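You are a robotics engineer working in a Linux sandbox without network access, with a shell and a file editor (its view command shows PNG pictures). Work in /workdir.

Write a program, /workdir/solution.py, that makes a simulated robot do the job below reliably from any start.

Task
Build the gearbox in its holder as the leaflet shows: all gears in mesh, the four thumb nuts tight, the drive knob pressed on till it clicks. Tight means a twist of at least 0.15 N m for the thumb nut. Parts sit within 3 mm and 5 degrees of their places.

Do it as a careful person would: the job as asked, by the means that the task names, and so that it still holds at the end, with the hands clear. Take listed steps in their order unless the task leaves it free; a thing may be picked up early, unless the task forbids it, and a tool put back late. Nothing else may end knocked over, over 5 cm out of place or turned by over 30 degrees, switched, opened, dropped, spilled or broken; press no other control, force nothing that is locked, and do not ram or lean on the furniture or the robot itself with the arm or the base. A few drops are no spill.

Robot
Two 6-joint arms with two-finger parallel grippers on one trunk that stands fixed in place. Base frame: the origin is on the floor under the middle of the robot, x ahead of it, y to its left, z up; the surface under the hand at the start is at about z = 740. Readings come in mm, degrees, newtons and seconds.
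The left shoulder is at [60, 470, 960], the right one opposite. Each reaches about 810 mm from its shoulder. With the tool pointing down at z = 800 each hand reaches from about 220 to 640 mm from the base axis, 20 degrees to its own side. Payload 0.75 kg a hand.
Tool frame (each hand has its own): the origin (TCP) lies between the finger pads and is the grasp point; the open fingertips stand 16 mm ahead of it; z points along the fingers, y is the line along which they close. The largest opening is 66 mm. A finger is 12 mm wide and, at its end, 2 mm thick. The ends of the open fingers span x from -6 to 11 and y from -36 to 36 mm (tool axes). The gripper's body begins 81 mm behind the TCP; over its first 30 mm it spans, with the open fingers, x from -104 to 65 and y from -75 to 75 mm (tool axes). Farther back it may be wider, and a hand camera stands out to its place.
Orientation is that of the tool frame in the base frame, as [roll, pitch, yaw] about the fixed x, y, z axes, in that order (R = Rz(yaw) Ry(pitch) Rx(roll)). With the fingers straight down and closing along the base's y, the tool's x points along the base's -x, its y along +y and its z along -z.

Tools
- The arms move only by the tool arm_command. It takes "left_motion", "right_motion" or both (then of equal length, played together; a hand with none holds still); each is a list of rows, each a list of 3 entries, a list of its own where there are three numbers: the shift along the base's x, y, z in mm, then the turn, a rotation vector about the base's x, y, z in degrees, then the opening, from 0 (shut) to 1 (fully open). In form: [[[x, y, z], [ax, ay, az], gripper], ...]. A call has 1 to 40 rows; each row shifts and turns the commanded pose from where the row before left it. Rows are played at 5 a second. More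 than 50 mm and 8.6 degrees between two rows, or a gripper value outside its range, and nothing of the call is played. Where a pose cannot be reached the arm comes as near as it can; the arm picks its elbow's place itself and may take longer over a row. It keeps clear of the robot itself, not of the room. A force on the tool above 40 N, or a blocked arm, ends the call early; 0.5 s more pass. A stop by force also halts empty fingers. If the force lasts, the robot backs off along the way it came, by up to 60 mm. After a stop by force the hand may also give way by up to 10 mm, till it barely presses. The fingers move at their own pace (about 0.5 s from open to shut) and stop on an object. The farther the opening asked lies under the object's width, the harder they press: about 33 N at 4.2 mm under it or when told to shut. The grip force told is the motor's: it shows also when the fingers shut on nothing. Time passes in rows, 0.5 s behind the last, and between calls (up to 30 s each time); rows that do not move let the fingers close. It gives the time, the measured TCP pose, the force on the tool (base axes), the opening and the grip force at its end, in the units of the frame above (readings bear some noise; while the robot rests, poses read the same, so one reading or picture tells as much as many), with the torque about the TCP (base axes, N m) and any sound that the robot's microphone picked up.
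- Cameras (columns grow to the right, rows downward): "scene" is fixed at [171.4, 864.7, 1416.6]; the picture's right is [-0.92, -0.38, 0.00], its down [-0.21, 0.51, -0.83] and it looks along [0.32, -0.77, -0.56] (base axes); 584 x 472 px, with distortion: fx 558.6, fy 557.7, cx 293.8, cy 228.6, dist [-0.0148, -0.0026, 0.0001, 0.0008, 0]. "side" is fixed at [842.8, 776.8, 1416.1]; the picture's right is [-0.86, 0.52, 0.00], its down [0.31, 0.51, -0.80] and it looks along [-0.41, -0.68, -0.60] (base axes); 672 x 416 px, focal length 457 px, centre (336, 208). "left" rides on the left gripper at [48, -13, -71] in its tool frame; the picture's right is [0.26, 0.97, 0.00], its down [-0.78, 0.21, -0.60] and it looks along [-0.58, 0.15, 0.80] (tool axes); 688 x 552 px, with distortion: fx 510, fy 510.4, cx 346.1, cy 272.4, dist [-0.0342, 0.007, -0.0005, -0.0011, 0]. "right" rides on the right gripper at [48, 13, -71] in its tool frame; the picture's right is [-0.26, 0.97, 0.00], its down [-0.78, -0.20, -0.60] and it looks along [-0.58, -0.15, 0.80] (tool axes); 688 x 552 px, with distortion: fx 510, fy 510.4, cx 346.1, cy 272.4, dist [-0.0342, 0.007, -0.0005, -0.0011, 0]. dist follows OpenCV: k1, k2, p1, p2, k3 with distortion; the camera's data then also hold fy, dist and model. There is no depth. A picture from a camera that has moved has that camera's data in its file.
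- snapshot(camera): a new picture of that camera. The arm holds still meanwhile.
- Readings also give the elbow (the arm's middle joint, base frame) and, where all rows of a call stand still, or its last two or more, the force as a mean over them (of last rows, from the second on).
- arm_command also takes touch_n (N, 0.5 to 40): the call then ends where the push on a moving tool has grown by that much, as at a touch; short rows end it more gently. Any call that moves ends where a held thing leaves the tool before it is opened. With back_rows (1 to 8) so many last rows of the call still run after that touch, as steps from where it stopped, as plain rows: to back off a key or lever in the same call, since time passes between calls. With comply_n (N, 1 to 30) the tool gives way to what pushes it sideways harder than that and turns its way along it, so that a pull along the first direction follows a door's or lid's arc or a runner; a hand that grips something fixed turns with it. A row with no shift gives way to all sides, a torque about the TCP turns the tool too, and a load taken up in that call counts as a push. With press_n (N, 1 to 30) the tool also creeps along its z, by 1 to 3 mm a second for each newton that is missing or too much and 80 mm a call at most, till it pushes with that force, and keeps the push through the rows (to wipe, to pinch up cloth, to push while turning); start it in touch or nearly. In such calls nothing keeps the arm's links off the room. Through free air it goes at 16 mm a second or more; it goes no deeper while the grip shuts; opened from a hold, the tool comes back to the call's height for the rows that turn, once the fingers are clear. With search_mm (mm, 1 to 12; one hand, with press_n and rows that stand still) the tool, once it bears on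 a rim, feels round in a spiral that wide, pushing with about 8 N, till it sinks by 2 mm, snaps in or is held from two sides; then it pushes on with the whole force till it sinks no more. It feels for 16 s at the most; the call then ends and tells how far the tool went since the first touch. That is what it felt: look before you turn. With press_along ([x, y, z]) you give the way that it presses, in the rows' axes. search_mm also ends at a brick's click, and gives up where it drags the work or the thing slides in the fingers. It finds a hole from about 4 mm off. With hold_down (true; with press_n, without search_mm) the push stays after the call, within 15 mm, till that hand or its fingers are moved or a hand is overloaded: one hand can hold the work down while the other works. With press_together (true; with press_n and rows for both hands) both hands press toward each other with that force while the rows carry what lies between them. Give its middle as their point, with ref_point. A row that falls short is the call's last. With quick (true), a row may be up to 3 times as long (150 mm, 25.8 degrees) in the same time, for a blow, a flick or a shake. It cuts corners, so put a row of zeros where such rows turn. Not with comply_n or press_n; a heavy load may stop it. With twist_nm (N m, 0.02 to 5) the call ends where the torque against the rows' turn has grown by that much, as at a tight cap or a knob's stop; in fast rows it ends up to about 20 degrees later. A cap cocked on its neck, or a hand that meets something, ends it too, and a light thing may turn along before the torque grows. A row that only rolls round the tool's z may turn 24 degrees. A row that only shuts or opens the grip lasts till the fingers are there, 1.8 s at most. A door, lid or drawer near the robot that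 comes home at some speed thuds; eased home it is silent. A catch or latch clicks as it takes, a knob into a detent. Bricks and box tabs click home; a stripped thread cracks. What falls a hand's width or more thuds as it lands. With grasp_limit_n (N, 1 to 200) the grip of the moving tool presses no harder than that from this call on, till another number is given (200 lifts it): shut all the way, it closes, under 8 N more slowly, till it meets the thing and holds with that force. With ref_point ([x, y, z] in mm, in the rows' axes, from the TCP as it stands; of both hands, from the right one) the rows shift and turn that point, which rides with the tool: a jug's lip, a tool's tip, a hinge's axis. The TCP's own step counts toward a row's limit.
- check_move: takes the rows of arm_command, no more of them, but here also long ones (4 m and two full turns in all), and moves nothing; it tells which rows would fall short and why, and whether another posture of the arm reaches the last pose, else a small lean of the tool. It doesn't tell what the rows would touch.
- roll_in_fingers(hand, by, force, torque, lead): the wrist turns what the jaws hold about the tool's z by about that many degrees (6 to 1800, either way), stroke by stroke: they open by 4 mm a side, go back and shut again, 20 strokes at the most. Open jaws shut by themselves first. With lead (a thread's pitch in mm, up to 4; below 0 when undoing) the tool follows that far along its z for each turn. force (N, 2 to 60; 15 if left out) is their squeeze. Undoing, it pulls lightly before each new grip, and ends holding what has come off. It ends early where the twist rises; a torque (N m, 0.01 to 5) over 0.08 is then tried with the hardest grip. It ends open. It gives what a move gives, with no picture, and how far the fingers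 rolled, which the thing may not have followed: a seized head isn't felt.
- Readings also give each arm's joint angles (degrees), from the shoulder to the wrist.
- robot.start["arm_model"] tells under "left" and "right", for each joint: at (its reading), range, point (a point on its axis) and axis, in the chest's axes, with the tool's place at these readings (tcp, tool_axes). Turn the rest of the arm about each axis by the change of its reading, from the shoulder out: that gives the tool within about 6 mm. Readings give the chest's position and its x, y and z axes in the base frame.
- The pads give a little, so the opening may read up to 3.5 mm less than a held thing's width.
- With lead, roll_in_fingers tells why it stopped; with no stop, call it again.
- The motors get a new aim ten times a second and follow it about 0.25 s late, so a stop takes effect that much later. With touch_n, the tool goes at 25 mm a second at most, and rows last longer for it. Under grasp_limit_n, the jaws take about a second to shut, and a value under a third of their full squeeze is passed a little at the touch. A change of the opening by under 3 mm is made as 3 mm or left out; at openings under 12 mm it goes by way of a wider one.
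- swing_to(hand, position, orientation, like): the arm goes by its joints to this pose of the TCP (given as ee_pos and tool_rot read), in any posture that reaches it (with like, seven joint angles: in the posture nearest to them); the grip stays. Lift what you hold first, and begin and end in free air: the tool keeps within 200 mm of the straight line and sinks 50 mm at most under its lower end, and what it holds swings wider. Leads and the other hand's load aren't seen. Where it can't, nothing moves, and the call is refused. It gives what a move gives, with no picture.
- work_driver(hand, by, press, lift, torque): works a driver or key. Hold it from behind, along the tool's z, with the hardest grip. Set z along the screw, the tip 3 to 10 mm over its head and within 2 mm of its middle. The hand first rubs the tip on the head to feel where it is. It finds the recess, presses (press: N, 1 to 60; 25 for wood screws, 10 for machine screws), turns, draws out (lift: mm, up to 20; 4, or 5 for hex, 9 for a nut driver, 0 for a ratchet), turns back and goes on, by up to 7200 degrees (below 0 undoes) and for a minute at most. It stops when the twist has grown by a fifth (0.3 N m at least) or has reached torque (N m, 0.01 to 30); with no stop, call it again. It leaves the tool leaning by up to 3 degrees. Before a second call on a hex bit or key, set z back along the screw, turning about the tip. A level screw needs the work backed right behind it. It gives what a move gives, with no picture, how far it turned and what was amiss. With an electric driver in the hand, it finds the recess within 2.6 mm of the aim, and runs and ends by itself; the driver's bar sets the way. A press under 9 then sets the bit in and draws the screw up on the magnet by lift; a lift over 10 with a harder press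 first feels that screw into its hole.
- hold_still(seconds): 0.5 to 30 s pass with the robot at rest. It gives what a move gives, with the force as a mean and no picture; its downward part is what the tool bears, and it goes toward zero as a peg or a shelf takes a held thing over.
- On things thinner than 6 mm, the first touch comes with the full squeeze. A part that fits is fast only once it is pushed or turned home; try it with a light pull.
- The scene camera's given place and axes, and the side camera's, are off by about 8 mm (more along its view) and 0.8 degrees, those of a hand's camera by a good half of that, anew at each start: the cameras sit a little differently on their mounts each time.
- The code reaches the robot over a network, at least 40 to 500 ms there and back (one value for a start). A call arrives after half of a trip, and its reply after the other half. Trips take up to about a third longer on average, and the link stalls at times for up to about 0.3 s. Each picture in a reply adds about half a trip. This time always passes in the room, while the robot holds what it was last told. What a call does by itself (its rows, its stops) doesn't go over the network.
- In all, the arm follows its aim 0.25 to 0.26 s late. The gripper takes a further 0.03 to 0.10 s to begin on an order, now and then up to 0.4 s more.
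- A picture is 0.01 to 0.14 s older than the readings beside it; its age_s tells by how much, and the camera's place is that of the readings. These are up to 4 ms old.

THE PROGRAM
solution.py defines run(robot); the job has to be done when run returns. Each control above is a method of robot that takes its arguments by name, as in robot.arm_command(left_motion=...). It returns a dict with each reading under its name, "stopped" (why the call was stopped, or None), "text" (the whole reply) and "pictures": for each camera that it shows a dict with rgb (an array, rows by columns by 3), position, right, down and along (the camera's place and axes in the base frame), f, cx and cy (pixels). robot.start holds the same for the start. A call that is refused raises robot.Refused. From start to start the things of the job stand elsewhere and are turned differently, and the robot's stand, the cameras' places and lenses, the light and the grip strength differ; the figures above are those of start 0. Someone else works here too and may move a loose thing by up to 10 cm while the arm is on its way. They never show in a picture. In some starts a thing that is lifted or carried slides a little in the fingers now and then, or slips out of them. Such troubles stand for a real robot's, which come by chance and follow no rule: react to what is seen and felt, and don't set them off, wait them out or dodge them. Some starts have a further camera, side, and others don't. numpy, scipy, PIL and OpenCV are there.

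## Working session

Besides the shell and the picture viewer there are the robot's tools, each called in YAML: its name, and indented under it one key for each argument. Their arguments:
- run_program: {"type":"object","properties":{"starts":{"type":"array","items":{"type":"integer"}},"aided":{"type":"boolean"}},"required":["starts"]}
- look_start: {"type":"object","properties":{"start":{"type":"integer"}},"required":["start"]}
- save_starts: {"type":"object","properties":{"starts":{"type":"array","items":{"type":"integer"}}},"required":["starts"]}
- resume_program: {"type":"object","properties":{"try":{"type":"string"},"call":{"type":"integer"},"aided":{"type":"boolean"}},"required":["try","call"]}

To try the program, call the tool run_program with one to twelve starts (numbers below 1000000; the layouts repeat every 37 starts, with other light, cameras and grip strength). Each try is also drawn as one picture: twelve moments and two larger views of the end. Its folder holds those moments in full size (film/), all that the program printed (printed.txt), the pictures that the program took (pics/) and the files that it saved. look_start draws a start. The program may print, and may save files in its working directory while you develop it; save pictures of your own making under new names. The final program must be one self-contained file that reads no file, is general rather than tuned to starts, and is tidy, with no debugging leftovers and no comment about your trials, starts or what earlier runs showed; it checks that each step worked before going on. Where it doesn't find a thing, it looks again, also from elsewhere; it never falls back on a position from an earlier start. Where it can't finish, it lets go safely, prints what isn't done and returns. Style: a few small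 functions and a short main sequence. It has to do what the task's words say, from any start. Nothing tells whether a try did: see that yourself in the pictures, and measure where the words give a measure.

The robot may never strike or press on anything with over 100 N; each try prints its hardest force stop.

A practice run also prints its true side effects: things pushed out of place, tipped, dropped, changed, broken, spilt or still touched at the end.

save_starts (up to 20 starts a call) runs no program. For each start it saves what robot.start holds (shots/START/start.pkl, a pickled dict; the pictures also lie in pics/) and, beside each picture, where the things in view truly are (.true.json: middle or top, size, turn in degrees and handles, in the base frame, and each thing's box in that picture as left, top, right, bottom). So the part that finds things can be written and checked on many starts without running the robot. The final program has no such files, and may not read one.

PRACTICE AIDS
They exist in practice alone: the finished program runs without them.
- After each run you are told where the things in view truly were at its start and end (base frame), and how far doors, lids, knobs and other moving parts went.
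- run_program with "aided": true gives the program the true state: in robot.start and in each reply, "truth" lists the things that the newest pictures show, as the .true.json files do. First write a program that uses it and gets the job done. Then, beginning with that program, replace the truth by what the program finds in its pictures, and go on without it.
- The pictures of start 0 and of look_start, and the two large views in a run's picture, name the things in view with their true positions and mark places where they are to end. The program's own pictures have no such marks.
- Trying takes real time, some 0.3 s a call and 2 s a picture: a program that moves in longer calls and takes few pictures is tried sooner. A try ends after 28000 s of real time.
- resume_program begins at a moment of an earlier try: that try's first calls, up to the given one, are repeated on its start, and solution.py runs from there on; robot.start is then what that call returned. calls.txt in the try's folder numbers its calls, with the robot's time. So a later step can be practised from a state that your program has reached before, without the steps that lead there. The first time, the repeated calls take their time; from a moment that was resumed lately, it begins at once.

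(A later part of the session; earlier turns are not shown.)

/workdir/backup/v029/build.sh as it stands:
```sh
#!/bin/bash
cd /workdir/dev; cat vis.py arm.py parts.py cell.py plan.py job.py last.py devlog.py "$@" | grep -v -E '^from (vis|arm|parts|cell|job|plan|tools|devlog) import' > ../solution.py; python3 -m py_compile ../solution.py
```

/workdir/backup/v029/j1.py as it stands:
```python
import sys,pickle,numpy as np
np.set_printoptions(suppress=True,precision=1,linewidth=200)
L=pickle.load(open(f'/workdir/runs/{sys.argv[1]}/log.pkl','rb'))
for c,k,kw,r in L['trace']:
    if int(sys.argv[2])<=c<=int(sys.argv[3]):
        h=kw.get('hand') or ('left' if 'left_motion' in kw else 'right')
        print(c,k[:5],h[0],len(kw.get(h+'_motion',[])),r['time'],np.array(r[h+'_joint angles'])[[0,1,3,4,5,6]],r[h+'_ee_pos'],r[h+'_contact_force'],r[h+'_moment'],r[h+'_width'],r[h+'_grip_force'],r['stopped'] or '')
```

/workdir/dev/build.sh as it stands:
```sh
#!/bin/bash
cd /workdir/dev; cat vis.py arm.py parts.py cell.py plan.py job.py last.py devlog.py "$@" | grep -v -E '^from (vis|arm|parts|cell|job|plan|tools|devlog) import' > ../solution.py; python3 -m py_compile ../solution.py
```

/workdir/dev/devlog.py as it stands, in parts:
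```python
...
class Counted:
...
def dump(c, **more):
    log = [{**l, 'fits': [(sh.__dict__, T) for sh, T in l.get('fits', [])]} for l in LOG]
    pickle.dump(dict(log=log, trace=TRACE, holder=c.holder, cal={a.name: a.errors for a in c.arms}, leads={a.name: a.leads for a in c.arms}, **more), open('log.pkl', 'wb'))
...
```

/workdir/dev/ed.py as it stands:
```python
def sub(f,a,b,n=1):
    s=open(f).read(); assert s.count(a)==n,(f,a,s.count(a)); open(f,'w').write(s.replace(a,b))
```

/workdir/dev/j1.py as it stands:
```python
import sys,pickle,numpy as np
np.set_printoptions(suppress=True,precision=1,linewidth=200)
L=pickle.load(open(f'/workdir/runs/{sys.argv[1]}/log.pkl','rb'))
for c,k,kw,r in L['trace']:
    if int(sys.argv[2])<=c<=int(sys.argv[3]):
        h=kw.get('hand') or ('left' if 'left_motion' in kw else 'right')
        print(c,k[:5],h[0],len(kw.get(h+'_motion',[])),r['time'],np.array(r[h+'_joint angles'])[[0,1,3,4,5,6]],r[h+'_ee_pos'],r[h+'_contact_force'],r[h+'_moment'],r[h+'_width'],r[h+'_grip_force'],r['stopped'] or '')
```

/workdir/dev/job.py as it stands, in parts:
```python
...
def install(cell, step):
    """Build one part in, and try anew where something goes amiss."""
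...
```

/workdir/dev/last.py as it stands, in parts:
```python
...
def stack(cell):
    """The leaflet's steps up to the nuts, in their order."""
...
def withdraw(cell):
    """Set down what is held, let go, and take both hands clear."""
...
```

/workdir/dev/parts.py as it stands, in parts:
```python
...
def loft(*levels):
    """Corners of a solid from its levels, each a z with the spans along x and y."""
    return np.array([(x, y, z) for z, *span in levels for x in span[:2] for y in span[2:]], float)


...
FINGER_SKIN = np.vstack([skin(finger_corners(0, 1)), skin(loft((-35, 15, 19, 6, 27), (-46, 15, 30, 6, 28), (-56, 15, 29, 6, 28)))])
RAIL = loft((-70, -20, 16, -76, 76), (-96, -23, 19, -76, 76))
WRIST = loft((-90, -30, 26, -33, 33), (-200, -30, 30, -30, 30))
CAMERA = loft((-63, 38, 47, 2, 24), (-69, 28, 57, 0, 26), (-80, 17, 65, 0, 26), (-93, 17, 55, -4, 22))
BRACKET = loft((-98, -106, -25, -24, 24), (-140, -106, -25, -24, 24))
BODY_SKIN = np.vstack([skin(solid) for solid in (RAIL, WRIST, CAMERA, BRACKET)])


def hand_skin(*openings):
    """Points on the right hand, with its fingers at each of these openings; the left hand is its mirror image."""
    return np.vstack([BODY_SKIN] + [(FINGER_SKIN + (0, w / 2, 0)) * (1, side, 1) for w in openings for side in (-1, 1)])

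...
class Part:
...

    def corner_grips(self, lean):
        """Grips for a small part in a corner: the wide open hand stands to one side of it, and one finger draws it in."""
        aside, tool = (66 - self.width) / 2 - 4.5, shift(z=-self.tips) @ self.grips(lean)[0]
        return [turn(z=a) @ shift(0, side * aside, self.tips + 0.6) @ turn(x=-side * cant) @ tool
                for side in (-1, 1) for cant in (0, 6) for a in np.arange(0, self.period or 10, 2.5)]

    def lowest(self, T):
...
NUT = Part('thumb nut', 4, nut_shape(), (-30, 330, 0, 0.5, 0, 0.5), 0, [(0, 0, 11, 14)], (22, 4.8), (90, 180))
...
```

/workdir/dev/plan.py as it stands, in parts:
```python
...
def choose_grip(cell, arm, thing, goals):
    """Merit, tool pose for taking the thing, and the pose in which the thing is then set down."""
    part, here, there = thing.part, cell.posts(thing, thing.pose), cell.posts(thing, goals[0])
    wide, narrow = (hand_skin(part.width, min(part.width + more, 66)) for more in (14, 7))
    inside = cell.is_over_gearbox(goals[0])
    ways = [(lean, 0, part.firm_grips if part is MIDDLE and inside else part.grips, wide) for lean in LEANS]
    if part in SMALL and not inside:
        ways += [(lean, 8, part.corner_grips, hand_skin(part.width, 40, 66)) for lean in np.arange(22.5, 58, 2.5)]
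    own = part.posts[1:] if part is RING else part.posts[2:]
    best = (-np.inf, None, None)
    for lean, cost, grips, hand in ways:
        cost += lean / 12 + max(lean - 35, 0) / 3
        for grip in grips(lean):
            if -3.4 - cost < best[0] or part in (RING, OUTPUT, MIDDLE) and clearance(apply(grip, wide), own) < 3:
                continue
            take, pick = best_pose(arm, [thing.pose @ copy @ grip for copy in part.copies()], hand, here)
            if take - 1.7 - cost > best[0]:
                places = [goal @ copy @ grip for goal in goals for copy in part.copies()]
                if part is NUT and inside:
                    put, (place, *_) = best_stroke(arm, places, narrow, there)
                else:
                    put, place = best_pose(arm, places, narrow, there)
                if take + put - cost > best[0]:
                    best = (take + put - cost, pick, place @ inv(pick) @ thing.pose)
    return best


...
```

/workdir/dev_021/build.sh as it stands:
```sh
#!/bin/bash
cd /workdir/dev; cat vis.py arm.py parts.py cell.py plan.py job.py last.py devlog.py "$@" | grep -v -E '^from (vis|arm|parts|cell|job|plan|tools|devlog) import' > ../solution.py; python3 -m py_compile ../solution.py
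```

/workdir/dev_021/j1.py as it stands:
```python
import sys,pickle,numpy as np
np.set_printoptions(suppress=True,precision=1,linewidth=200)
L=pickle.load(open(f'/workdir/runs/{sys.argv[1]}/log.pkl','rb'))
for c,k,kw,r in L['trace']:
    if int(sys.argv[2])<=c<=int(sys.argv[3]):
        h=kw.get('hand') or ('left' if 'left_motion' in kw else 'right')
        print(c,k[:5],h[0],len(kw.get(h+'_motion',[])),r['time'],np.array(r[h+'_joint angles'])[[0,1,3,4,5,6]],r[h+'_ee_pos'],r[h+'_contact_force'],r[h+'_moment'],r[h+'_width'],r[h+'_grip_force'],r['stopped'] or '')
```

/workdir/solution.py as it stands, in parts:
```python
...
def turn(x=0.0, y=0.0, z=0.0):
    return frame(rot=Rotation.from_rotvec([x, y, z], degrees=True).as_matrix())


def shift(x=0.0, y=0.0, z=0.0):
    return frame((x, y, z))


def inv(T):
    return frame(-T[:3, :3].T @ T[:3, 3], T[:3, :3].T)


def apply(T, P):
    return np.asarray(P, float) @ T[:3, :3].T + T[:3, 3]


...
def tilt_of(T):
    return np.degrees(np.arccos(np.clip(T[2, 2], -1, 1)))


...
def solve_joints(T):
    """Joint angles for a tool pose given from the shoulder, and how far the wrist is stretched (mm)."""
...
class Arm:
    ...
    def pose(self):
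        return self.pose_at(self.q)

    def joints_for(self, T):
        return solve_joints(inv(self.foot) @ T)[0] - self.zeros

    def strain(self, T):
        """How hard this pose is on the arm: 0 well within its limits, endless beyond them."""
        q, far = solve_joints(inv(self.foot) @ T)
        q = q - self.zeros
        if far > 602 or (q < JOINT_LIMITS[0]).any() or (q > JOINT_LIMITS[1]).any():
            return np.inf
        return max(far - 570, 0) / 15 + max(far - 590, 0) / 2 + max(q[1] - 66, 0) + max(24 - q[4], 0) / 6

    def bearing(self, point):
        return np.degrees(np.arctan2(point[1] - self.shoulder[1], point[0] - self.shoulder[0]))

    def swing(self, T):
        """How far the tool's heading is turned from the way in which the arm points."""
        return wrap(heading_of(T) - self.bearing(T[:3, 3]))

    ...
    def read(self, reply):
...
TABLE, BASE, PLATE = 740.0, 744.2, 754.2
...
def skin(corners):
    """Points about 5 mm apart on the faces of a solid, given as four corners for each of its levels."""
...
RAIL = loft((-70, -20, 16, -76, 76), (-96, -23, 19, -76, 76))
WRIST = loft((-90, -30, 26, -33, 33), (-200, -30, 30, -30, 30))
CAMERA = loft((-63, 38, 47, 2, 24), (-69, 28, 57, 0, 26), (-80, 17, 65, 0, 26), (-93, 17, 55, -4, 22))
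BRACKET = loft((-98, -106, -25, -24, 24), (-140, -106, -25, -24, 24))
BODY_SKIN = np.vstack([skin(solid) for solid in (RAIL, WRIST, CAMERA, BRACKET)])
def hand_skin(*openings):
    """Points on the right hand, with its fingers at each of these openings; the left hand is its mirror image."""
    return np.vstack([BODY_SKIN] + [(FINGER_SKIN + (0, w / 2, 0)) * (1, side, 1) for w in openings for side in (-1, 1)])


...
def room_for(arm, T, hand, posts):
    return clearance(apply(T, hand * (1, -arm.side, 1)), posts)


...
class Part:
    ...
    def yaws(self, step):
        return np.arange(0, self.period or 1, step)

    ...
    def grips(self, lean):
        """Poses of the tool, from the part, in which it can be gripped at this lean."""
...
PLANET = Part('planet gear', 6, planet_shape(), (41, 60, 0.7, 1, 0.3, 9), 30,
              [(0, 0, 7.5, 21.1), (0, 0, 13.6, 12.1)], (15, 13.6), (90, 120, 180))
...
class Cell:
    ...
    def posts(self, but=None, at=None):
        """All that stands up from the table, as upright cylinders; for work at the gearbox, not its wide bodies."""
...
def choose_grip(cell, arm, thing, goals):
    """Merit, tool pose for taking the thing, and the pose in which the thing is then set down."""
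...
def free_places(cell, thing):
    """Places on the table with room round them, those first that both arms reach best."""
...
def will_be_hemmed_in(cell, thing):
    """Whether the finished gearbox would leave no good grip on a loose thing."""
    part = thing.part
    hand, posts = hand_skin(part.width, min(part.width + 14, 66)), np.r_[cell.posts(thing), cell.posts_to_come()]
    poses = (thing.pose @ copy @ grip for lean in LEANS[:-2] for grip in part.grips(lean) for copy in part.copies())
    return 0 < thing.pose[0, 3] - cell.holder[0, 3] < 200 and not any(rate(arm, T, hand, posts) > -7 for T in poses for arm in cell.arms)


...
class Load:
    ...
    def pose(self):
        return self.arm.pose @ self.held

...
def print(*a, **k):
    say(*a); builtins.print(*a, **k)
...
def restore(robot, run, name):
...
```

```bash
cd /workdir/dev; cat > h1.py <<'EOF'
import sys
exec(open('../solution.py').read())
for mk in ('survey','output carrier 1','ring gear 1','planet gear 3','planet gear 5'):
    c=restore(None,'029_start73',mk)
    print(mk,[a.errors.round(1) for a in c.arms] if mk=='survey' else '')
    for t in c.things:
        if t.part is PLANET and t.pose[0,3]>600:
            stops=[place @ turn(z=a) for place in free_places(c,t)[:150:6] for a in t.part.yaws(30)]
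            r=[]
            for a in c.arms:
                m,pick,stop=choose_grip(c,a,t,stops)
                r.append((round(m,1), pick is not None and (round(180-tilt_of(pick)), round(a.swing(pick)), a.joints_for(pick).round(), round(solve_joints(inv(a.foot)@pick)[1]), round(room_for(a,pick,hand_skin(15,29),c.posts(t,t.pose)),1))))
            print('  ',t.pose[:2,3].round(),will_be_hemmed_in(c,t),r)
EOF
python3 h1.py; cat ../runs/029_start73/calls.txt | tail -3
```

```text
survey [array([-0.2, -0.1, -0.2, -0.6, -0.9, -4.2, -2.8,  0.9,  2.6, -0.2,  0.1,  0. ,  0.8, -1. , -0.6,  0. ,  0.2]), array([ 0.6, -0. , -0.3, -3.3,  0.3, -2.3,  0.2, -0.6,  2.2,  0.3,  0.1,  0. , -0.8,  1. , -0.6,  0. ,  0.3])]
   [643. -51.] False [(-inf, False), (np.float64(-10.8), (40, -4, array([36., 67., 42., -3., 31., 11.]), 585, np.float64(12.6)))]
   [644.  32.] True [(-inf, False), (-inf, False)]
output carrier 1 
   [643. -51.] False [(-inf, False), (np.float64(-10.8), (40, -4, array([36., 67., 42., -3., 31., 11.]), 585, np.float64(12.6)))]
   [644.  32.] True [(-inf, False), (-inf, False)]
ring gear 1 
   [643. -51.] False [(-inf, False), (np.float64(-10.8), (40, -4, array([36., 67., 42., -3., 31., 11.]), 585, np.float64(12.6)))]
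   [644.  32.] True [(-inf, False), (-inf, False)]
planet gear 3 
   [643. -51.] False [(-inf, False), (np.float64(-10.7), (40, 6, array([ 34.,  67.,  41.,  12.,  32., -11.]), 586, np.float64(20.0)))]
   [644.  32.] True [(-inf, False), (-inf, False)]
planet gear 5 
   [644.  32.] True [(-inf, False), (-inf, False)]
492 889.9 s snapshot
493 921.0 s arm_command
494 925.1 s arm_command
```

View /workdir/runs/029_start73/film/11_925s.png

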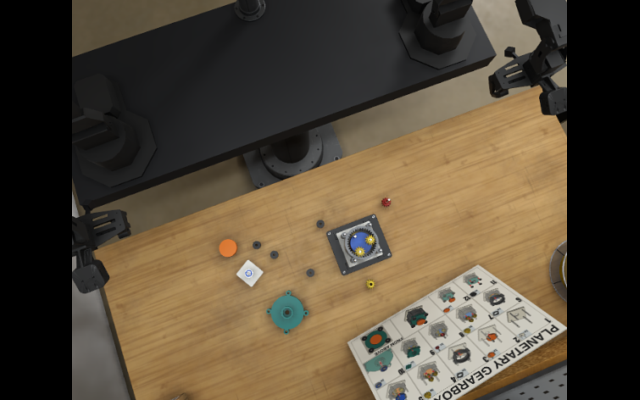

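```bash
cd /workdir/dev; cat > h2.py <<'EOF'
import sys
exec(open('../solution.py').read())
c=restore(None,'029_start73','survey')
t=[t for t in c.things if t.part is PLANET and t.pose[0,3]>600 and t.pose[1,3]>0][0]
posts=c.posts(t,t.pose); print(posts[:8].round())
P=PLANET
for a in c.arms:
  for hand,name,asides in ((hand_skin(15,29),'wide',(0,)),(hand_skin(15,40,66),'corner',(-21,21))):
    res=[]
    for lean in np.arange(20,66,2.5):
        tool=shift(z=-P.tips)@P.grips(lean)[0]
        for sw in range(-90,91,3):
            for aside in asides:
                for cant in (-18,-12,-6,0,6,12,18):
                    T=shift(*t.pose[:3,3])@turn(z=a.bearing(t.pose[:3,3])+sw)@shift(0,aside,P.tips+0.6)@turn(x=cant)@tool
                    s=a.strain(T)
                    if s<np.inf:
                        s2=a.strain(shift(z=max(0, PLATE + 135 - T[2, 3])) @ T)
                        res.append((round(room_for(a,T,hand,posts),1),lean,sw,aside,cant,round(s,1),round(s2,1),round(apply(T,BODY_SKIN)[:,2].min()-TABLE),a.joints_for(T).round(1)[1],round(solve_joints(inv(a.foot)@T)[1])))
    res.sort(reverse=True)
    print(a.name,name,len(res))
    for r in res[:5]: print('   ',[float(x) for x in r])
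    for cant in (0,6,12):
        for r in [r for r in res if abs(r[4])==cant][:3]: print('  c',cant,[float(x) for x in r])
EOF
time python3 h2.py
```

```text
[[497.  10.   3. 838.]
 [568.  10.   3. 838.]
 [568.  81.   3. 838.]
 [497.  81.   3. 838.]
 [562.  75.  29. 754.]
 [562.  15.  29. 754.]
 [502.  76.  29. 754.]
 [502.  16.  29. 754.]]
left wide 689
    [-0.7, 42.5, 9.0, 0.0, -18.0, 2.7, 1.0, 35.0, 67.8, 583.0]
    [-0.8, 52.5, -9.0, 0.0, -18.0, 3.6, 0.4, 19.0, 69.0, 579.0]
    [-0.8, 42.5, 6.0, 0.0, -18.0, 3.6, 1.2, 35.0, 68.6, 585.0]
    [-1.0, 60.0, -15.0, 0.0, -12.0, 2.4, 0.0, 8.0, 68.4, 570.0]
    [-1.1, 60.0, -21.0, 0.0, 0.0, 1.8, 0.0, 13.0, 67.8, 569.0]
  c 0 [-1.1, 60.0, -21.0, 0.0, 0.0, 1.8, 0.0, 13.0, 67.8, 569.0]
  c 0 [-1.1, 50.0, 15.0, 0.0, 0.0, 1.7, 0.5, 32.0, 67.1, 577.0]
  c 0 [-1.1, 50.0, -6.0, 0.0, 0.0, 1.3, 0.1, 32.0, 65.5, 571.0]
  c 6 [-1.1, 50.0, -15.0, 0.0, -6.0, 3.7, 0.8, 29.0, 68.8, 582.0]
  c 6 [-1.2, 60.0, -15.0, 0.0, -6.0, 1.3, 0.0, 11.0, 67.0, 565.0]
  c 6 [-1.3, 62.5, -24.0, 0.0, 6.0, 1.8, 0.0, 8.0, 67.8, 565.0]
  c 12 [-1.0, 60.0, -15.0, 0.0, -12.0, 2.4, 0.0, 8.0, 68.4, 570.0]
  c 12 [-1.2, 52.5, -12.0, 0.0, 12.0, 2.5, 0.6, 27.0, 64.4, 563.0]
  c 12 [-1.3, 45.0, -9.0, 0.0, 12.0, 1.4, 0.7, 40.0, 66.6, 579.0]
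left corner 1525
    [1.8, 42.5, 3.0, 21.0, -12.0, 4.2, 1.7, 38.0, 69.0, 588.0]
    [1.2, 42.5, 6.0, 21.0, -18.0, 3.4, 1.1, 35.0, 68.4, 585.0]
    [-0.1, 55.0, -3.0, 21.0, -12.0, 1.3, 0.1, 17.0, 66.0, 567.0]
    [-0.3, 45.0, -12.0, 21.0, 6.0, 4.2, 1.3, 40.0, 69.1, 587.0]
    [-0.4, 55.0, 0.0, 21.0, -12.0, 1.8, 0.6, 17.0, 65.1, 563.0]
  c 0 [-1.2, 60.0, -15.0, 21.0, 0.0, 2.4, 0.1, 13.0, 67.7, 568.0]
  c 0 [-1.2, 50.0, -6.0, 21.0, 0.0, 1.6, 0.3, 32.0, 66.4, 575.0]
  c 0 [-1.4, 57.5, -18.0, 21.0, 0.0, 3.5, 0.1, 18.0, 69.1, 576.0]
  c 6 [-0.3, 45.0, -12.0, 21.0, 6.0, 4.2, 1.3, 40.0, 69.1, 587.0]
  c 6 [-0.4, 50.0, -3.0, 21.0, -6.0, 1.4, 0.3, 29.0, 66.3, 574.0]
  c 6 [-0.4, 50.0, -6.0, 21.0, -6.0, 2.1, 0.5, 29.0, 67.3, 577.0]
  c 12 [1.8, 42.5, 3.0, 21.0, -12.0, 4.2, 1.7, 38.0, 69.0, 588.0]
  c 12 [-0.1, 55.0, -3.0, 21.0, -12.0, 1.3, 0.1, 17.0, 66.0, 567.0]
  c 12 [-0.4, 55.0, 0.0, 21.0, -12.0, 1.8, 0.6, 17.0, 65.1, 563.0]
right wide 0
right corner 0
real	0m7.443s
user	0m7.583s
sys	0m0.052s
```

```bash
cd /workdir/dev; cat > h3.py <<'EOF'
import sys
exec(open('../solution.py').read())
c=restore(None,'029_start73','survey')
t=[t for t in c.things if t.part is PLANET and t.pose[0,3]>600 and t.pose[1,3]>0][0]
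posts=c.posts(t,t.pose)
P=PLANET; a=c.arms[0]
solids=dict(rail=skin(RAIL),wrist=skin(WRIST),cam=skin(CAMERA),br=skin(BRACKET),fing=hand_skin(15,40,66)[len(BODY_SKIN):])
hand=hand_skin(15,40,66)
for aside,cant,up in ((21,0,.6),(21,0,4),(21,6,.6),(21,6,2),(23,6,2),(23,0,4.5),(21,12,-1),(21,-6,4),(21,-12,4),(23,-12,4),(33,0,5),(33,6,2),(38,0,4),(42,0,4),(42,0,0)):
    res=[]
    for lean in np.arange(30,62,1.25):
        tool=shift(z=-P.tips)@P.grips(lean)[0]
        for sw in range(-45,46,2):
            for side in (-1,1):
                    T=shift(*t.pose[:3,3])@turn(z=a.bearing(t.pose[:3,3])+sw)@shift(0,side*aside,P.tips+up)@turn(x=-side*cant)@tool
                    s=a.strain(T)
                    if s<np.inf:
                        res.append((round(room_for(a,T,hand,posts),1),lean,sw,side,round(s,1),T))
    res.sort(key=lambda r:-r[0])
    r=res[0]
    print((aside,cant,up),[float(x) for x in r[:-1]],{k:round(float(room_for(a,r[-1],v,posts)),1) for k,v in solids.items()}, [ (float(r[0]),r[3]) for r in res[1:4]])
EOF
time python3 h3.py
```

```text
(21, 0, 0.6) [-0.4, 46.25, -7.0, 1.0, 3.1] {'rail': -0.4, 'wrist': 2.7, 'cam': 9.7, 'br': 20.0, 'fing': 6.3} [(-0.4, 1), (-0.5, 1), (-0.6, 1)]
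(21, 0, 4) [-0.4, 46.25, -7.0, 1.0, 2.6] {'rail': -0.4, 'wrist': 2.7, 'cam': 9.7, 'br': 20.0, 'fing': 6.3} [(-0.4, 1), (-0.5, 1), (-0.6, 1)]
(21, 6, 0.6) [-0.3, 53.75, -7.0, 1.0, 1.6] {'rail': -0.3, 'wrist': 9.1, 'cam': 12.0, 'br': 20.0, 'fing': 1.1} [(-0.4, 1), (-0.4, 1), (-0.4, 1)]
(21, 6, 2) [-0.3, 53.75, -7.0, 1.0, 1.4] {'rail': -0.3, 'wrist': 9.1, 'cam': 12.3, 'br': 20.0, 'fing': 1.1} [(-0.4, 1), (-0.4, 1), (-0.4, 1)]
(23, 6, 2) [0.4, 43.75, -1.0, 1.0, 3.8] {'rail': 0.4, 'wrist': 2.5, 'cam': 6.1, 'br': 20.0, 'fing': 9.7} [(-0.1, 1), (-0.2, 1), (-0.2, 1)]
(23, 0, 4.5) [-0.5, 48.75, -9.0, 1.0, 2.1] {'rail': -0.5, 'wrist': 7.7, 'cam': 14.7, 'br': 20.0, 'fing': 3.7} [(-0.5, 1), (-0.5, 1), (-0.5, 1)]
(21, 12, -1) [1.8, 42.5, 3.0, 1.0, 4.4] {'rail': 1.8, 'wrist': 2.5, 'cam': 1.9, 'br': 20.0, 'fing': 11.1} [(0.7, 1), (-0.1, 1), (-0.1, 1)]
(21, -6, 4) [-0.2, 52.5, -11.0, 1.0, 1.6] {'rail': -0.2, 'wrist': 1.1, 'cam': 10.9, 'br': 15.0, 'fing': 0.8} [(-0.3, 1), (-0.6, 1), (-0.6, 1)]
(21, -12, 4) [-0.5, 47.5, -19.0, 1.0, 2.9] {'rail': -0.5, 'wrist': 2.9, 'cam': 16.4, 'br': 16.8, 'fing': -0.3} [(-0.6, 1), (-0.6, 1), (-0.6, -1)]
(23, -12, 4) [-0.2, 48.75, -17.0, 1.0, 2.5] {'rail': -0.2, 'wrist': 2.3, 'cam': 15.9, 'br': 15.5, 'fing': 0.0} [(-0.6, 1), (-0.6, 1), (-0.6, 1)]
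(33, 0, 5) [1.5, 42.5, 1.0, 1.0, 3.6] {'rail': 1.5, 'wrist': 2.4, 'cam': 9.3, 'br': 20.0, 'fing': 11.0} [(1.0, 1), (0.1, 1), (0.0, 1)]
(33, 6, 2) [3.1, 41.25, 5.0, 1.0, 4.0] {'rail': 3.1, 'wrist': 3.9, 'cam': 6.9, 'br': 20.0, 'fing': 12.3} [(1.7, 1), (1.6, 1), (1.4, 1)]
(38, 0, 4) [3.1, 41.25, 3.0, 1.0, 4.4] {'rail': 3.1, 'wrist': 4.4, 'cam': 11.1, 'br': 20.0, 'fing': 12.3} [(1.6, 1), (1.5, 1), (1.3, 1)]
(42, 0, 4) [3.4, 41.25, 3.0, 1.0, 4.4] {'rail': 3.4, 'wrist': 8.3, 'cam': 15.1, 'br': 20.0, 'fing': 12.3} [(3.0, 1), (2.2, 1), (2.2, 1)]
(42, 0, 0) [3.0, 41.25, 5.0, 1.0, 4.2] {'rail': 3.0, 'wrist': 5.2, 'cam': 12.0, 'br': 20.0, 'fing': 12.4} [(2.2, 1), (2.0, 1), (1.4, 1)]
real	0m20.692s
user	0m20.801s
sys	0m0.064s
```

```bash
cd /workdir/dev; cat > e_.py <<'EOF'
from ed import sub
sub('parts.py', """RAIL = loft((-70, -20, 16, -76, 76), (-96, -23, 19, -76, 76))
""", """RAIL = loft((-70, -20, 16, -76, 76), (-96, -23, 19, -76, 76))
BARE_RAIL = loft((-79, -20, 16, -76, 76), (-96, -23, 19, -76, 76))
""")
sub('parts.py', """BODY_SKIN = np.vstack([skin(solid) for solid in (RAIL, WRIST, CAMERA, BRACKET)])


def hand_skin(*openings):
    \"\"\"Points on the right hand, with its fingers at each of these openings; the left hand is its mirror image.\"\"\"
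    return np.vstack([BODY_SKIN] + [""", """BODY_SKIN, BARE_SKIN = (np.vstack([skin(solid) for solid in (rail, WRIST, CAMERA, BRACKET)]) for rail in (RAIL, BARE_RAIL))


def hand_skin(*openings, body=BODY_SKIN):
    \"\"\"Points on the right hand, with its fingers at each of these openings; the left hand is its mirror image.\"\"\"
    return np.vstack([body] + [""")
sub('plan.py', """        ways += [(lean, 8, part.corner_grips, hand_skin(part.width, 40, 66)) for lean in np.arange(22.5, 58, 2.5)]
""", """        for cost, body in ((8, BODY_SKIN), (20, BARE_SKIN)):
            ways += [(lean, cost, part.corner_grips, hand_skin(part.width, 40, 66, body=body)) for lean in np.arange(22.5, 58, 2.5)]
""")
EOF
python3 e_.py; ./build.sh; time python3 h1.py; ls exp*.py | tail -3; cat exp20.py | head -30
```

```text
survey [array([-0.2, -0.1, -0.2, -0.6, -0.9, -4.2, -2.8,  0.9,  2.6, -0.2,  0.1,  0. ,  0.8, -1. , -0.6,  0. ,  0.2]), array([ 0.6, -0. , -0.3, -3.3,  0.3, -2.3,  0.2, -0.6,  2.2,  0.3,  0.1,  0. , -0.8,  1. , -0.6,  0. ,  0.3])]
   [643. -51.] False [(-inf, False), (np.float64(-10.8), (40, -4, array([36., 67., 42., -3., 31., 11.]), 585, np.float64(12.6)))]
   [644.  32.] True [(-inf, False), (-inf, False)]
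output carrier 1 
   [643. -51.] False [(-inf, False), (np.float64(-10.8), (40, -4, array([36., 67., 42., -3., 31., 11.]), 585, np.float64(12.6)))]
   [644.  32.] True [(-inf, False), (-inf, False)]
ring gear 1 
   [643. -51.] False [(-inf, False), (np.float64(-10.8), (40, -4, array([36., 67., 42., -3., 31., 11.]), 585, np.float64(12.6)))]
   [644.  32.] True [(-inf, False), (-inf, False)]
planet gear 3 
   [643. -51.] False [(-inf, False), (np.float64(-10.7), (40, 6, array([ 34.,  67.,  41.,  12.,  32., -11.]), 586, np.float64(20.0)))]
   [644.  32.] True [(-inf, False), (-inf, False)]
planet gear 5 
   [644.  32.] True [(-inf, False), (-inf, False)]
exp7.py
exp8.py
exp9.py


def find_all(cell):
    any(cell.find(cell.sweep(arm, 0)) for arm in cell.arms)


def run(robot):
    """let parts fall from a lift and set them upright again"""
    robot = Counted(robot); cell = Cell(robot); rng = np.random.default_rng(int(abs(robot.start['left_ee_pos'][1] * 10)) + 1); SETBACKS[1] = 99
    try:
        persist(survey, cell)
        for part in rng.permutation(np.array([OUTPUT, MIDDLE, SUN, PLANET, NUT, KNOB], object)):
            if time.time() - T0 > 2100: break
            things = [t for t in cell.things if t.part is part]
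            if not things: continue
            thing = things[rng.integers(len(things))]
            try:
                goals = [shift(*thing.pose[:2, 3], TABLE) @ turn(z=yaw_of(thing.pose))]
                merit, arm = max(((choose_grip(cell, arm, thing, goals)[0], arm) for arm in cell.arms), key=lambda p: p[0])
                if merit < -25: continue
                load, goal = take(cell, arm, thing, goals)
                h = rng.choice([45, 70, 100]); lean = rng.uniform(5, 25)
                arm.move(shift(z=h - 30) @ arm.pose @ turn(y=lean), speed=25)
                say('== drop', part.name, load.pose[:3, 3], h, lean)
                arm.grip(part.width + 3); arm.grip(0); load.feel()
            except Setback as e:
                say('  ', e)
                with suppress(Setback): persist(put_away, cell)
            persist(seek, cell, arm, thing)
            for k in range(4):
real	0m33.467s
user	0m29.447s
sys	0m4.187s
```

```bash
cd /workdir/dev; cp ../backup/v029/parts.py ../backup/v029/plan.py .; cat > e_.py <<'EOF'
from ed import sub
sub('parts.py', """    def corner_grips(self, lean):
        \"\"\"Grips for a small part in a corner: the wide open hand stands to one side of it, and one finger draws it in.\"\"\"
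        aside, tool = (66 - self.width) / 2 - 4.5, shift(z=-self.tips) @ self.grips(lean)[0]
        return [turn(z=a) @ shift(0, side * aside, self.tips + 0.6) @ turn(x=-side * cant) @ tool
                for side in (-1, 1) for cant in (0, 6) for a in np.arange(0, self.period or 10, 2.5)]
""", """    def corner_grips(self, lean, cants=(0, 6), rise=0.6):
        \"\"\"Grips for a small part in a corner: the wide open hand stands to one side of it, and one finger draws it in.\"\"\"
        aside, tool = (66 - self.width) / 2 - 4.5, shift(z=-self.tips) @ self.grips(lean)[0]
        return [turn(z=a) @ shift(0, side * aside, self.tips + rise) @ turn(x=-side * cant) @ tool
                for side in (-1, 1) for cant in cants for a in np.arange(0, self.period or 10, 2.5)]

    def canted_grips(self, lean):
        \"\"\"The last resort in a corner: the hand is tipped farther to the side, and stands lower for it.\"\"\"
        return self.corner_grips(lean, (10, 13), -0.6) if self is not NUT else []
""")
sub('plan.py', """        ways += [(lean, 8, part.corner_grips, hand_skin(part.width, 40, 66)) for lean in np.arange(22.5, 58, 2.5)]
""", """        sweeping = hand_skin(part.width, 40, 66)
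        ways += [(lean, 8, part.corner_grips, sweeping) for lean in np.arange(22.5, 58, 2.5)]
        ways += [(lean, 30, part.canted_grips, sweeping) for lean in np.arange(35, 50, 1.25)]
""")
EOF
python3 e_.py; ./build.sh; sed -i "s/for mk in (.*/for mk in ('survey',):/" h1.py; time python3 h1.py
cat > exp21.py <<'EOF'


def run(robot):
    robot = Counted(robot); cell = restore(robot, '029_start73', 'survey')
    try:
        install(cell, stack(cell)[0])
    except (Unfinished, Setback) as e:
        print('Not done', e)
    finally:
        dump(cell)
    withdraw(cell)
EOF
```

```text
survey [array([-0.2, -0.1, -0.2, -0.6, -0.9, -4.2, -2.8,  0.9,  2.6, -0.2,  0.1,  0. ,  0.8, -1. , -0.6,  0. ,  0.2]), array([ 0.6, -0. , -0.3, -3.3,  0.3, -2.3,  0.2, -0.6,  2.2,  0.3,  0.1,  0. , -0.8,  1. , -0.6,  0. ,  0.3])]
   [643. -51.] False [(-inf, False), (np.float64(-10.8), (40, -4, array([36., 67., 42., -3., 31., 11.]), 585, np.float64(12.6)))]
   [644.  32.] True [(np.float64(-65.6), (44, 7, array([-32.,  69.,  40., -20.,  30.,  14.]), 587, np.float64(1.0))), (-inf, False)]
real	0m5.376s
user	0m5.484s
sys	0m0.060s
```

```bash
cd /workdir/dev; ./build.sh exp21.py; tail -12 ../solution.py
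```

```text
def inject(load): pass


def run(robot):
    robot = Counted(robot); cell = restore(robot, '029_start73', 'survey')
    try:
        install(cell, stack(cell)[0])
    except (Unfinished, Setback) as e:
        print('Not done', e)
    finally:
        dump(cell)
    withdraw(cell)
```

resume_program:
  try: "029_start73"
  call: 91

```text
start 73: the program ran to its end; ended at 217 s after 35 calls; force stops 0; side effects: none; picture: runs/030_start73/film.png
truly, at the start (base frame, mm): output carrier middle [352.0, 346.0, 763.0], turned -119.0 degrees; middle carrier middle [472.0, 308.0, 764.0], turned -80.0 degrees; sun gear middle [448.0, 166.0, 766.0], turned 78.0 degrees; ring gear middle [498.0, 471.0, 755.0], turned 73.0 degrees; planet gear middle [332.0, 181.0, 750.0], turned -167.0 degrees; planet gear middle [641.0, -45.0, 750.0], turned -112.0 degrees; planet gear middle [315.0, 91.0, 750.0], turned 28.0 degrees; ring gear middle [602.0, 324.0, 755.0], turned 61.0 degrees; planet gear middle [512.0, -372.0, 750.0], turned 151.0 degrees; planet gear middle [642.0, 38.0, 750.0], turned 137.0 degrees; planet gear middle [393.0, -89.0, 750.0], turned -125.0 degrees; gearbox cover middle [629.0, -198.0, 753.0], turned -159.0 degrees; ball bearing middle [496.0, -260.0, 759.0], turned -59.0 degrees; thumb nut middle [431.0, -216.0, 747.0], turned -103.0 degrees; thumb nut middle [555.0, -104.0, 747.0], turned 152.0 degrees; thumb nut middle [473.0, -180.0, 747.0], turned -73.0 degrees
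truly, at the end (base frame, mm): output carrier middle [530.0, 50.0, 769.0], turned -135.0 degrees; middle carrier middle [472.0, 308.0, 764.0], turned -80.0 degrees; sun gear middle [448.0, 166.0, 766.0], turned 78.0 degrees; ring gear middle [498.0, 471.0, 755.0], turned 73.0 degrees; planet gear middle [332.0, 181.0, 750.0], turned -167.0 degrees; planet gear middle [641.0, -45.0, 750.0], turned -112.0 degrees; planet gear middle [315.0, 91.0, 750.0], turned 28.0 degrees; ring gear middle [602.0, 324.0, 755.0], turned 61.0 degrees; planet gear middle [512.0, -372.0, 750.0], turned 151.0 degrees; planet gear middle [642.0, 38.0, 750.0], turned 137.0 degrees; planet gear middle [393.0, -89.0, 750.0], turned -125.0 degrees; gearbox cover middle [629.0, -198.0, 753.0], turned -159.0 degrees; ball bearing middle [496.0, -260.0, 759.0], turned -59.0 degrees; thumb nut middle [431.0, -216.0, 747.0], turned -103.0 degrees; thumb nut middle [555.0, -104.0, 747.0], turned 152.0 degrees; thumb nut middle [473.0, -180.0, 747.0], turned -73.0 degrees
planet gear: there is no room to grip it
```

```bash
cd /workdir/dev; head -12 ../runs/030_start73/log.txt | cut -c1-200; cat > h4.py <<'EOF'
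import sys
exec(open('../solution.py').read())
c=restore(None,'030_start73','setback 1')
t=[t for t in c.things if t.part is PLANET and t.pose[0,3]>600 and t.pose[1,3]>0][0]
posts=c.posts(t,t.pose); print(t.pose[:3,3])
P=PLANET; a=c.arms[0]
solids=dict(rail=skin(RAIL),wrist=skin(WRIST),cam=skin(CAMERA),br=skin(BRACKET),fing=hand_skin(15,40,66)[len(BODY_SKIN):])
hand=hand_skin(15,40,66)
for aside,cant,up in ((21,10,-.6),(21,13,-.6),(21,16,-2),(23,10,0),(23,13,-1),(23,16,-2),(23,20,-4),(24,13,-1),(0,20,2),(0,30,4),(0,-20,2),(10,20,0),(10,30,0)):
    res=[]
    for lean in np.arange(30,62,1.0):
        tool=shift(z=-P.tips)@P.grips(lean)[0]
        for sw in np.arange(-25,30,1.25):
            for side in (1,):
                    T=shift(*t.pose[:3,3])@turn(z=a.bearing(t.pose[:3,3])+sw)@shift(0,side*aside,P.tips+up)@turn(x=-side*cant)@tool
                    s=a.strain(T)
                    if s<np.inf:
                        res.append((round(room_for(a,T,hand,posts),1),lean,sw,side,round(s,1),T))
    res.sort(key=lambda r:-r[0])
    r=res[0]
    print((aside,cant,up),[float(x) for x in r[:-1]],{k:round(float(room_for(a,r[-1],v,posts)),1) for k,v in solids.items()}, [ (float(r[0]),r[3]) for r in res[1:4]])
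EOF
time python3 h4.py
```

```text
   move [-0.01  0.04 -0.05 -0.21  0.03  0.29] [ 1.  1.  1.  0. -1. -0.] [ 0.01  0.35 -0.15] F 2.1
  [pic 0 call 93 t 156]
  see planet gear [ 0.53  1.12 -0.44  0.01  0.02  1.66] share 0.77 seen 0.99
  merit -inf
planet gear: there is no room to grip it
== setback 1: call 93 t 156 cpu 7 real 184
   move [-0.03 -0.55 -0.18 -0.08  0.02  0.14] [ 0.  0.  1.  0. -1. -1.] [ 4.08 -0.82  5.52] F 1.6
  [pic 1 call 96 t 162]
  found planet gear 0.68 [643.75  33.08 739.69] tilt 0
  closer planet gear [643.75  33.08 739.69]
   move [ 0.05  0.06 -0.09 -0.09 -0.03 -0.05] [ 1.  1. -1. -0.  1.  1.] [ 0.38 -0.32 -0.22] F 0.8
  [pic 2 call 98 t 165]
[643.42  33.58 739.49]
(21, 10, -0.6) [0.4, 43.0, 2.5, 1.0, 3.6] {'rail': 0.4, 'wrist': 1.2, 'cam': 2.3, 'br': 20.0, 'fing': 9.9} [(0.2, 1), (-0.1, 1), (-0.3, 1)]
(21, 13, -0.6) [1.3, 42.0, 3.75, 1.0, 4.2] {'rail': 1.3, 'wrist': 3.6, 'cam': 2.5, 'br': 20.0, 'fing': 10.9} [(0.7, 1), (0.5, 1), (0.2, 1)]
(21, 16, -2) [1.7, 42.0, 5.0, 1.0, 4.1] {'rail': 1.7, 'wrist': 5.3, 'cam': 2.6, 'br': 20.0, 'fing': 10.9} [(0.9, 1), (0.4, 1), (0.3, 1)]
(23, 10, 0) [1.6, 42.0, 3.75, 1.0, 3.9] {'rail': 1.6, 'wrist': 1.7, 'cam': 2.5, 'br': 20.0, 'fing': 10.8} [(1.3, 1), (0.4, 1), (0.2, 1)]
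(23, 13, -1) [1.5, 42.0, 3.75, 1.0, 4.3] {'rail': 1.5, 'wrist': 5.4, 'cam': 4.5, 'br': 20.0, 'fing': 10.8} [(1.3, 1), (0.9, 1), (0.8, 1)]
(23, 16, -2) [1.7, 42.0, 6.25, 1.0, 3.5] {'rail': 1.7, 'wrist': 5.3, 'cam': 2.7, 'br': 20.0, 'fing': 10.8} [(1.3, 1), (1.2, 1), (1.0, 1)]
(23, 20, -4) [2.0, 41.0, 8.75, 1.0, 3.7] {'rail': 2.3, 'wrist': 7.3, 'cam': 2.0, 'br': 20.0, 'fing': 11.6} [(1.4, 1), (1.1, 1), (0.5, 1)]
(24, 13, -1) [1.9, 41.0, 6.25, 1.0, 4.1] {'rail': 2.6, 'wrist': 3.2, 'cam': 1.9, 'br': 20.0, 'fing': 11.7} [(1.9, 1), (1.5, 1), (1.3, 1)]
(0, 20, 2) [-0.6, 53.0, -7.5, 1.0, 2.7] {'rail': -0.5, 'wrist': 5.5, 'cam': -0.6, 'br': 20.0, 'fing': 0.5} [(-1.0, 1), (-1.0, 1), (-1.0, 1)]
(0, 30, 4) [-0.9, 34.0, 27.5, 1.0, 2.5] {'rail': 5.2, 'wrist': -0.7, 'cam': -0.9, 'br': 20.0, 'fing': 10.2} [(-1.1, 1), (-1.1, 1), (-1.3, 1)]
(0, -20, 2) [-1.3, 52.0, -25.0, 1.0, 1.8] {'rail': -0.9, 'wrist': -1.3, 'cam': 2.1, 'br': 4.3, 'fing': -0.8} [(-1.5, 1), (-1.6, 1), (-1.7, 1)]
(10, 20, 0) [-0.5, 54.0, -3.75, 1.0, 1.6] {'rail': -0.5, 'wrist': 8.9, 'cam': 2.8, 'br': 20.0, 'fing': 1.0} [(-0.6, 1), (-0.7, 1), (-0.7, 1)]
(10, 30, 0) [-0.5, 45.0, 5.0, 1.0, 3.9] {'rail': 1.1, 'wrist': 9.7, 'cam': -0.5, 'br': 20.0, 'fing': 8.3} [(-0.6, 1), (-0.7, 1), (-0.7, 1)]
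real	0m12.439s
user	0m12.508s
sys	0m0.068s
```

```bash
cd /workdir/dev; cat > e_.py <<'EOF'
from ed import sub
sub('plan.py', """        ways += [(lean, 30, part.canted_grips, sweeping) for lean in np.arange(35, 50, 1.25)]
""", """        ways += [(lean, 30, part.canted_grips, sweeping - SKIN_MARGIN) for lean in np.arange(35, 50, 1.25)]
""")
sub('parts.py', """BODY_SKIN = np.vstack([skin(solid) for solid in (RAIL, WRIST, CAMERA, BRACKET)])
""", """BODY_SKIN = np.vstack([skin(solid) for solid in (RAIL, WRIST, CAMERA, BRACKET)])
SKIN_MARGIN = np.array([2, 0, -2])
""")
EOF
python3 e_.py; ./build.sh; sed -i "s/for mk in (.*/for mk in ('setback 1',):/; s/029_start73/030_start73/" h1.py; python3 h1.py; ./build.sh exp21.py
```

```text
setback 1 
   [643. -51.] False [(-inf, False), (np.float64(-10.8), (40, -4, array([36., 67., 42., -3., 31., 11.]), 585, np.float64(12.6)))]
   [643.  34.] True [(np.float64(-50.4), (44, 6, array([-32.,  69.,  40., -21.,  31.,  16.]), 587, np.float64(0.6))), (-inf, False)]
```

resume_program:
  try: "029_start73"
  call: 91

```text
start 73: the program ran to its end; ended at 440 s after 141 calls; force stops 0; side effects: none; picture: runs/031_start73/film.png
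truly, at the start (base frame, mm): output carrier middle [352.0, 346.0, 763.0], turned -119.0 degrees; middle carrier middle [472.0, 308.0, 764.0], turned -80.0 degrees; sun gear middle [448.0, 166.0, 766.0], turned 78.0 degrees; ring gear middle [498.0, 471.0, 755.0], turned 73.0 degrees; planet gear middle [332.0, 181.0, 750.0], turned -167.0 degrees; planet gear middle [641.0, -45.0, 750.0], turned -112.0 degrees; planet gear middle [315.0, 91.0, 750.0], turned 28.0 degrees; ring gear middle [602.0, 324.0, 755.0], turned 61.0 degrees; planet gear middle [512.0, -372.0, 750.0], turned 151.0 degrees; planet gear middle [642.0, 38.0, 750.0], turned 137.0 degrees; planet gear middle [393.0, -89.0, 750.0], turned -125.0 degrees; gearbox cover middle [629.0, -198.0, 753.0], turned -159.0 degrees; ball bearing middle [496.0, -260.0, 759.0], turned -59.0 degrees; thumb nut middle [431.0, -216.0, 747.0], turned -103.0 degrees; thumb nut middle [555.0, -104.0, 747.0], turned 152.0 degrees; thumb nut middle [473.0, -180.0, 747.0], turned -73.0 degrees
truly, at the end (base frame, mm): output carrier middle [352.0, 346.0, 763.0], turned -119.0 degrees; middle carrier middle [472.0, 308.0, 764.0], turned -80.0 degrees; sun gear middle [448.0, 166.0, 766.0], turned 78.0 degrees; ring gear middle [498.0, 471.0, 755.0], turned 73.0 degrees; planet gear middle [332.0, 181.0, 750.0], turned -167.0 degrees; planet gear middle [641.0, -45.0, 750.0], turned -112.0 degrees; planet gear middle [315.0, 91.0, 750.0], turned 28.0 degrees; ring gear middle [602.0, 324.0, 755.0], turned 61.0 degrees; planet gear middle [512.0, -372.0, 750.0], turned 151.0 degrees; planet gear middle [642.0, 38.0, 750.0], turned 137.0 degrees; planet gear middle [393.0, -89.0, 750.0], turned -125.0 degrees;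 gearbox cover middle [629.0, -198.0, 753.0], turned -159.0 degrees; ball bearing middle [496.0, -260.0, 759.0], turned -59.0 degrees; thumb nut middle [431.0, -216.0, 747.0], turned -103.0 degrees; thumb nut middle [555.0, -104.0, 747.0], turned 152.0 degrees; thumb nut middle [473.0, -180.0, 747.0], turned -73.0 degrees
planet gear: the fingers do not close on it
planet gear: the fingers do not close on it
planet gear: the fingers do not close on it
planet gear: the fingers do not close on it
planet gear: the fingers do not close on it
planet gear: the fingers do not close on it
planet gear: the fingers do not close on it
planet gear: the fingers do not close on it
planet gear: the fingers do not close on it
planet gear: the fingers do not close on it
Not done dev budget
```

```bash
cd /workdir/dev; grep -E '^(  grip|  at pick|  merit|  found|   line|  see)' ../runs/031_start73/log.txt | head -60 | cut -c1-160; python3 j1.py 031_start73 93 104 | cut -c1-260
```

```text
  see planet gear [ 0.35  0.9  -0.2   0.01  0.02  1.86] share 0.74 seen 1.00
  merit -52.6
  grip left lean 44 swing 6 [643.38  33.3  739.73] tilt 0
   line [-1.28 -0.01] [0.14 0.21 0.25] h 11.7 F 3.3
   line [ 0.77 -0.41] [-0.57 -0.35  0.34] h 9.2 F 1.0
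  at pick [-5.52 -0.24 -4.18 -0.1   0.08 -0.02] F 7.9
  found planet gear 0.67 [643.11  33.7  739.93] tilt 0
  found planet gear 0.76 [643.5   33.33 739.77] tilt 0
  see planet gear [ 0.12 -0.14 -0.37 -0.01  0.02 -0.58] share 0.78 seen 0.96
  merit -52.1
  grip left lean 45 swing 6 [643.62  33.19 739.4 ] tilt 0
   line [-1.61 -0.62] [-0.07  0.19  0.04] h 10.7 F 3.5
   line [ 0.11 -0.58] [-0.44 -0.57 -0.07] h 8.7 F -0.2
  at pick [-7.35  0.24 -3.2  -0.11 -0.12 -0.96] F 6.4
  found planet gear 0.70 [643.04  33.63 739.88] tilt 0
  found planet gear 0.76 [643.48  33.63 739.72] tilt 0
  see planet gear [-0.06 -0.17 -0.25 -0.01  0.02 -0.05] share 0.79 seen 0.99
  merit -53.1
  grip left lean 45 swing 6 [643.52  33.46 739.46] tilt 0
   line [-0.74 -1.14] [ 0.15  0.08 -0.3 ] h 10.1 F 4.2
   line [-0.23 -0.39] [ 0.36 -0.28 -0.19] h 9.8 F -0.5
  at pick [-9.05  0.28 -3.78  0.1  -1.4  -1.59] F 8.3
  found planet gear 0.70 [643.16  33.64 739.96] tilt 0
  found planet gear 0.73 [643.16  33.79 739.77] tilt 0
  see planet gear [ 0.59 -0.61 -0.63 -0.02 -0.   -1.08] share 0.77 seen 0.99
  merit -51.6
  grip left lean 45 swing 5 [643.76  33.19 739.14] tilt 0
   line [-0.42 -0.49] [-0.2  -0.16 -0.07] h 9.9 F 4.2
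  at pick [-8.55  0.31 -3.45 -0.29 -1.05 -1.02] F 6.1
  found planet gear 0.68 [643.53  33.4  739.66] tilt 0
  found planet gear 0.78 [643.38  33.49 739.59] tilt 0
  see planet gear [-0.06 -0.13 -0.09  0.02  0.    0.17] share 0.78 seen 0.99
  merit -51.2
  grip left lean 44 swing 6 [643.4   33.35 739.5 ] tilt 0
   line [-0.94 -1.14] [ 0.18  0.14 -0.44] h 7.6 F 4.6
   line [-0.26 -0.3 ] [ 0.32 -0.14 -0.18] h 7.8 F 0.2
  at pick [-6.52  0.29 -1.83  0.26 -1.03 -1.34] F 6.8
  found planet gear 0.67 [643.21  33.49 739.86] tilt 0
  found planet gear 0.75 [643.65  33.23 739.55] tilt 0
  see planet gear [-0.12 -0.15  0.2   0.01  0.01  0.44] share 0.75 seen 1.00
  merit -52.4
  grip left lean 44 swing 6 [643.62  33.04 739.75] tilt 0
   line [-0.38 -0.66] [ 0.06  0.17 -0.03] h 7.8 F 3.4
  at pick [-6.12  0.14 -2.49  0.04 -0.88 -0.92] F 7.9
  found planet gear 0.71 [643.51  33.4  739.69] tilt 0
  see planet gear [ 0.17 -0.08 -0.13 -0.01  0.02 -0.74] share 0.80 seen 0.96
  merit -50.7
  grip left lean 44 swing 6 [643.69  33.33 739.56] tilt 0
   line [-0.1 -0.5] [-0.09 -0.27 -0.23] h 7.0 F 3.0
  at pick [-6.09 -0.76 -2.77  0.   -0.67 -0.85] F 5.8
  found planet gear 0.65 [643.8   33.42 739.97] tilt 0
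  found planet gear 0.76 [643.35  33.33 739.69] tilt 0
  see planet gear [-0.26  0.31 -0.2  -0.    0.02  0.04] share 0.77 seen 0.99
  merit -49.8
  grip left lean 44 swing 6 [643.09  33.64 739.49] tilt 0
   line [ 0.38 -1.42] [ 0.06 -0.23 -0.44] h 7.7 F 5.6
   line [0.09 0.08] [0.2  0.05 0.17] h 8.5 F -0.3
  at pick [-6.86 -1.2  -3.54  0.49 -1.03 -1.18] F 7.1
  found planet gear 0.69 [643.48  33.61 740.02] tilt 0
  found planet gear 0.74 [643.19  33.6  739.72] tilt 0
94 arm_c l 4 161.8 [38.3 48.5 49.8 -1.9 60.5 -2.1] [560.7, 82.4, 884.5] [-0.9, 0.2, -5.1] [-0.14, -0.1, 0.01] 66.0 0.0 
95 arm_c l 11 164.6 [ 31.7  66.5  40.8  20.1  32.4 -14.7] [650.2, 62.5, 789.2] [-14.2, 6.5, 4.6] [0.11, 0.19, -0.12] 66.0 0.0 
96 arm_c l 5 166.3 [ 31.7  68.3  39.7  21.5  30.7 -16.3] [653.3, 60.1, 779.4] [-5.4, 3.0, 3.3] [0.14, 0.17, -0.08] 66.0 0.0 
97 arm_c l 3 167.6 [ 31.7  68.4  39.5  20.4  31.7 -15.4] [651.4, 61.8, 777.1] [-9.9, 5.4, 1.0] [-0.12, -0.13, 0.08] 66.0 0.1 
98 arm_c l 4 169.0 [ 31.7  68.5  39.5  20.3  31.7 -15.2] [651.5, 62.5, 775.1] [-8.3, 5.9, 4.1] [-0.05, 0.1, -0.02] 66.0 0.1 
99 arm_c l 4 170.5 [ 31.6  68.6  39.5  20.3  31.7 -14.9] [651.6, 62.7, 774.6] [-9.6, 6.1, 7.9] [0.25, 0.57, -0.16] 66.0 0.0 
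100 arm_c l 2 172.0 [ 31.6  68.7  39.2  20.5  32.  -15.1] [651.4, 62.3, 775.1] [-8.4, 4.4, 0.2] [-0.08, -0.14, 0.06] 0.0 20.5 
101 arm_c l 2 173.4 [ 31.6  68.7  38.9  20.5  32.5 -15.2] [651.2, 61.9, 776.1] [-9.3, 5.8, 0.2] [-0.1, -0.15, 0.07] 66.0 0.2 
102 arm_c l 6 175.3 [31.7 59.4 36.7 15.2 43.4 -8.9] [651.5, 63.3, 882.0] [-1.0, 0.1, -4.2] [-0.1, -0.1, 0.06] 66.0 0.1 
103 arm_c l 9 177.8 [39.4 35.6 75.5 -2.1 48.2 -0.7] [506.9, 110.3, 874.0] [0.8, 0.0, 1.8] [0.04, 0.13, 0.01] 66.0 0.0 
```

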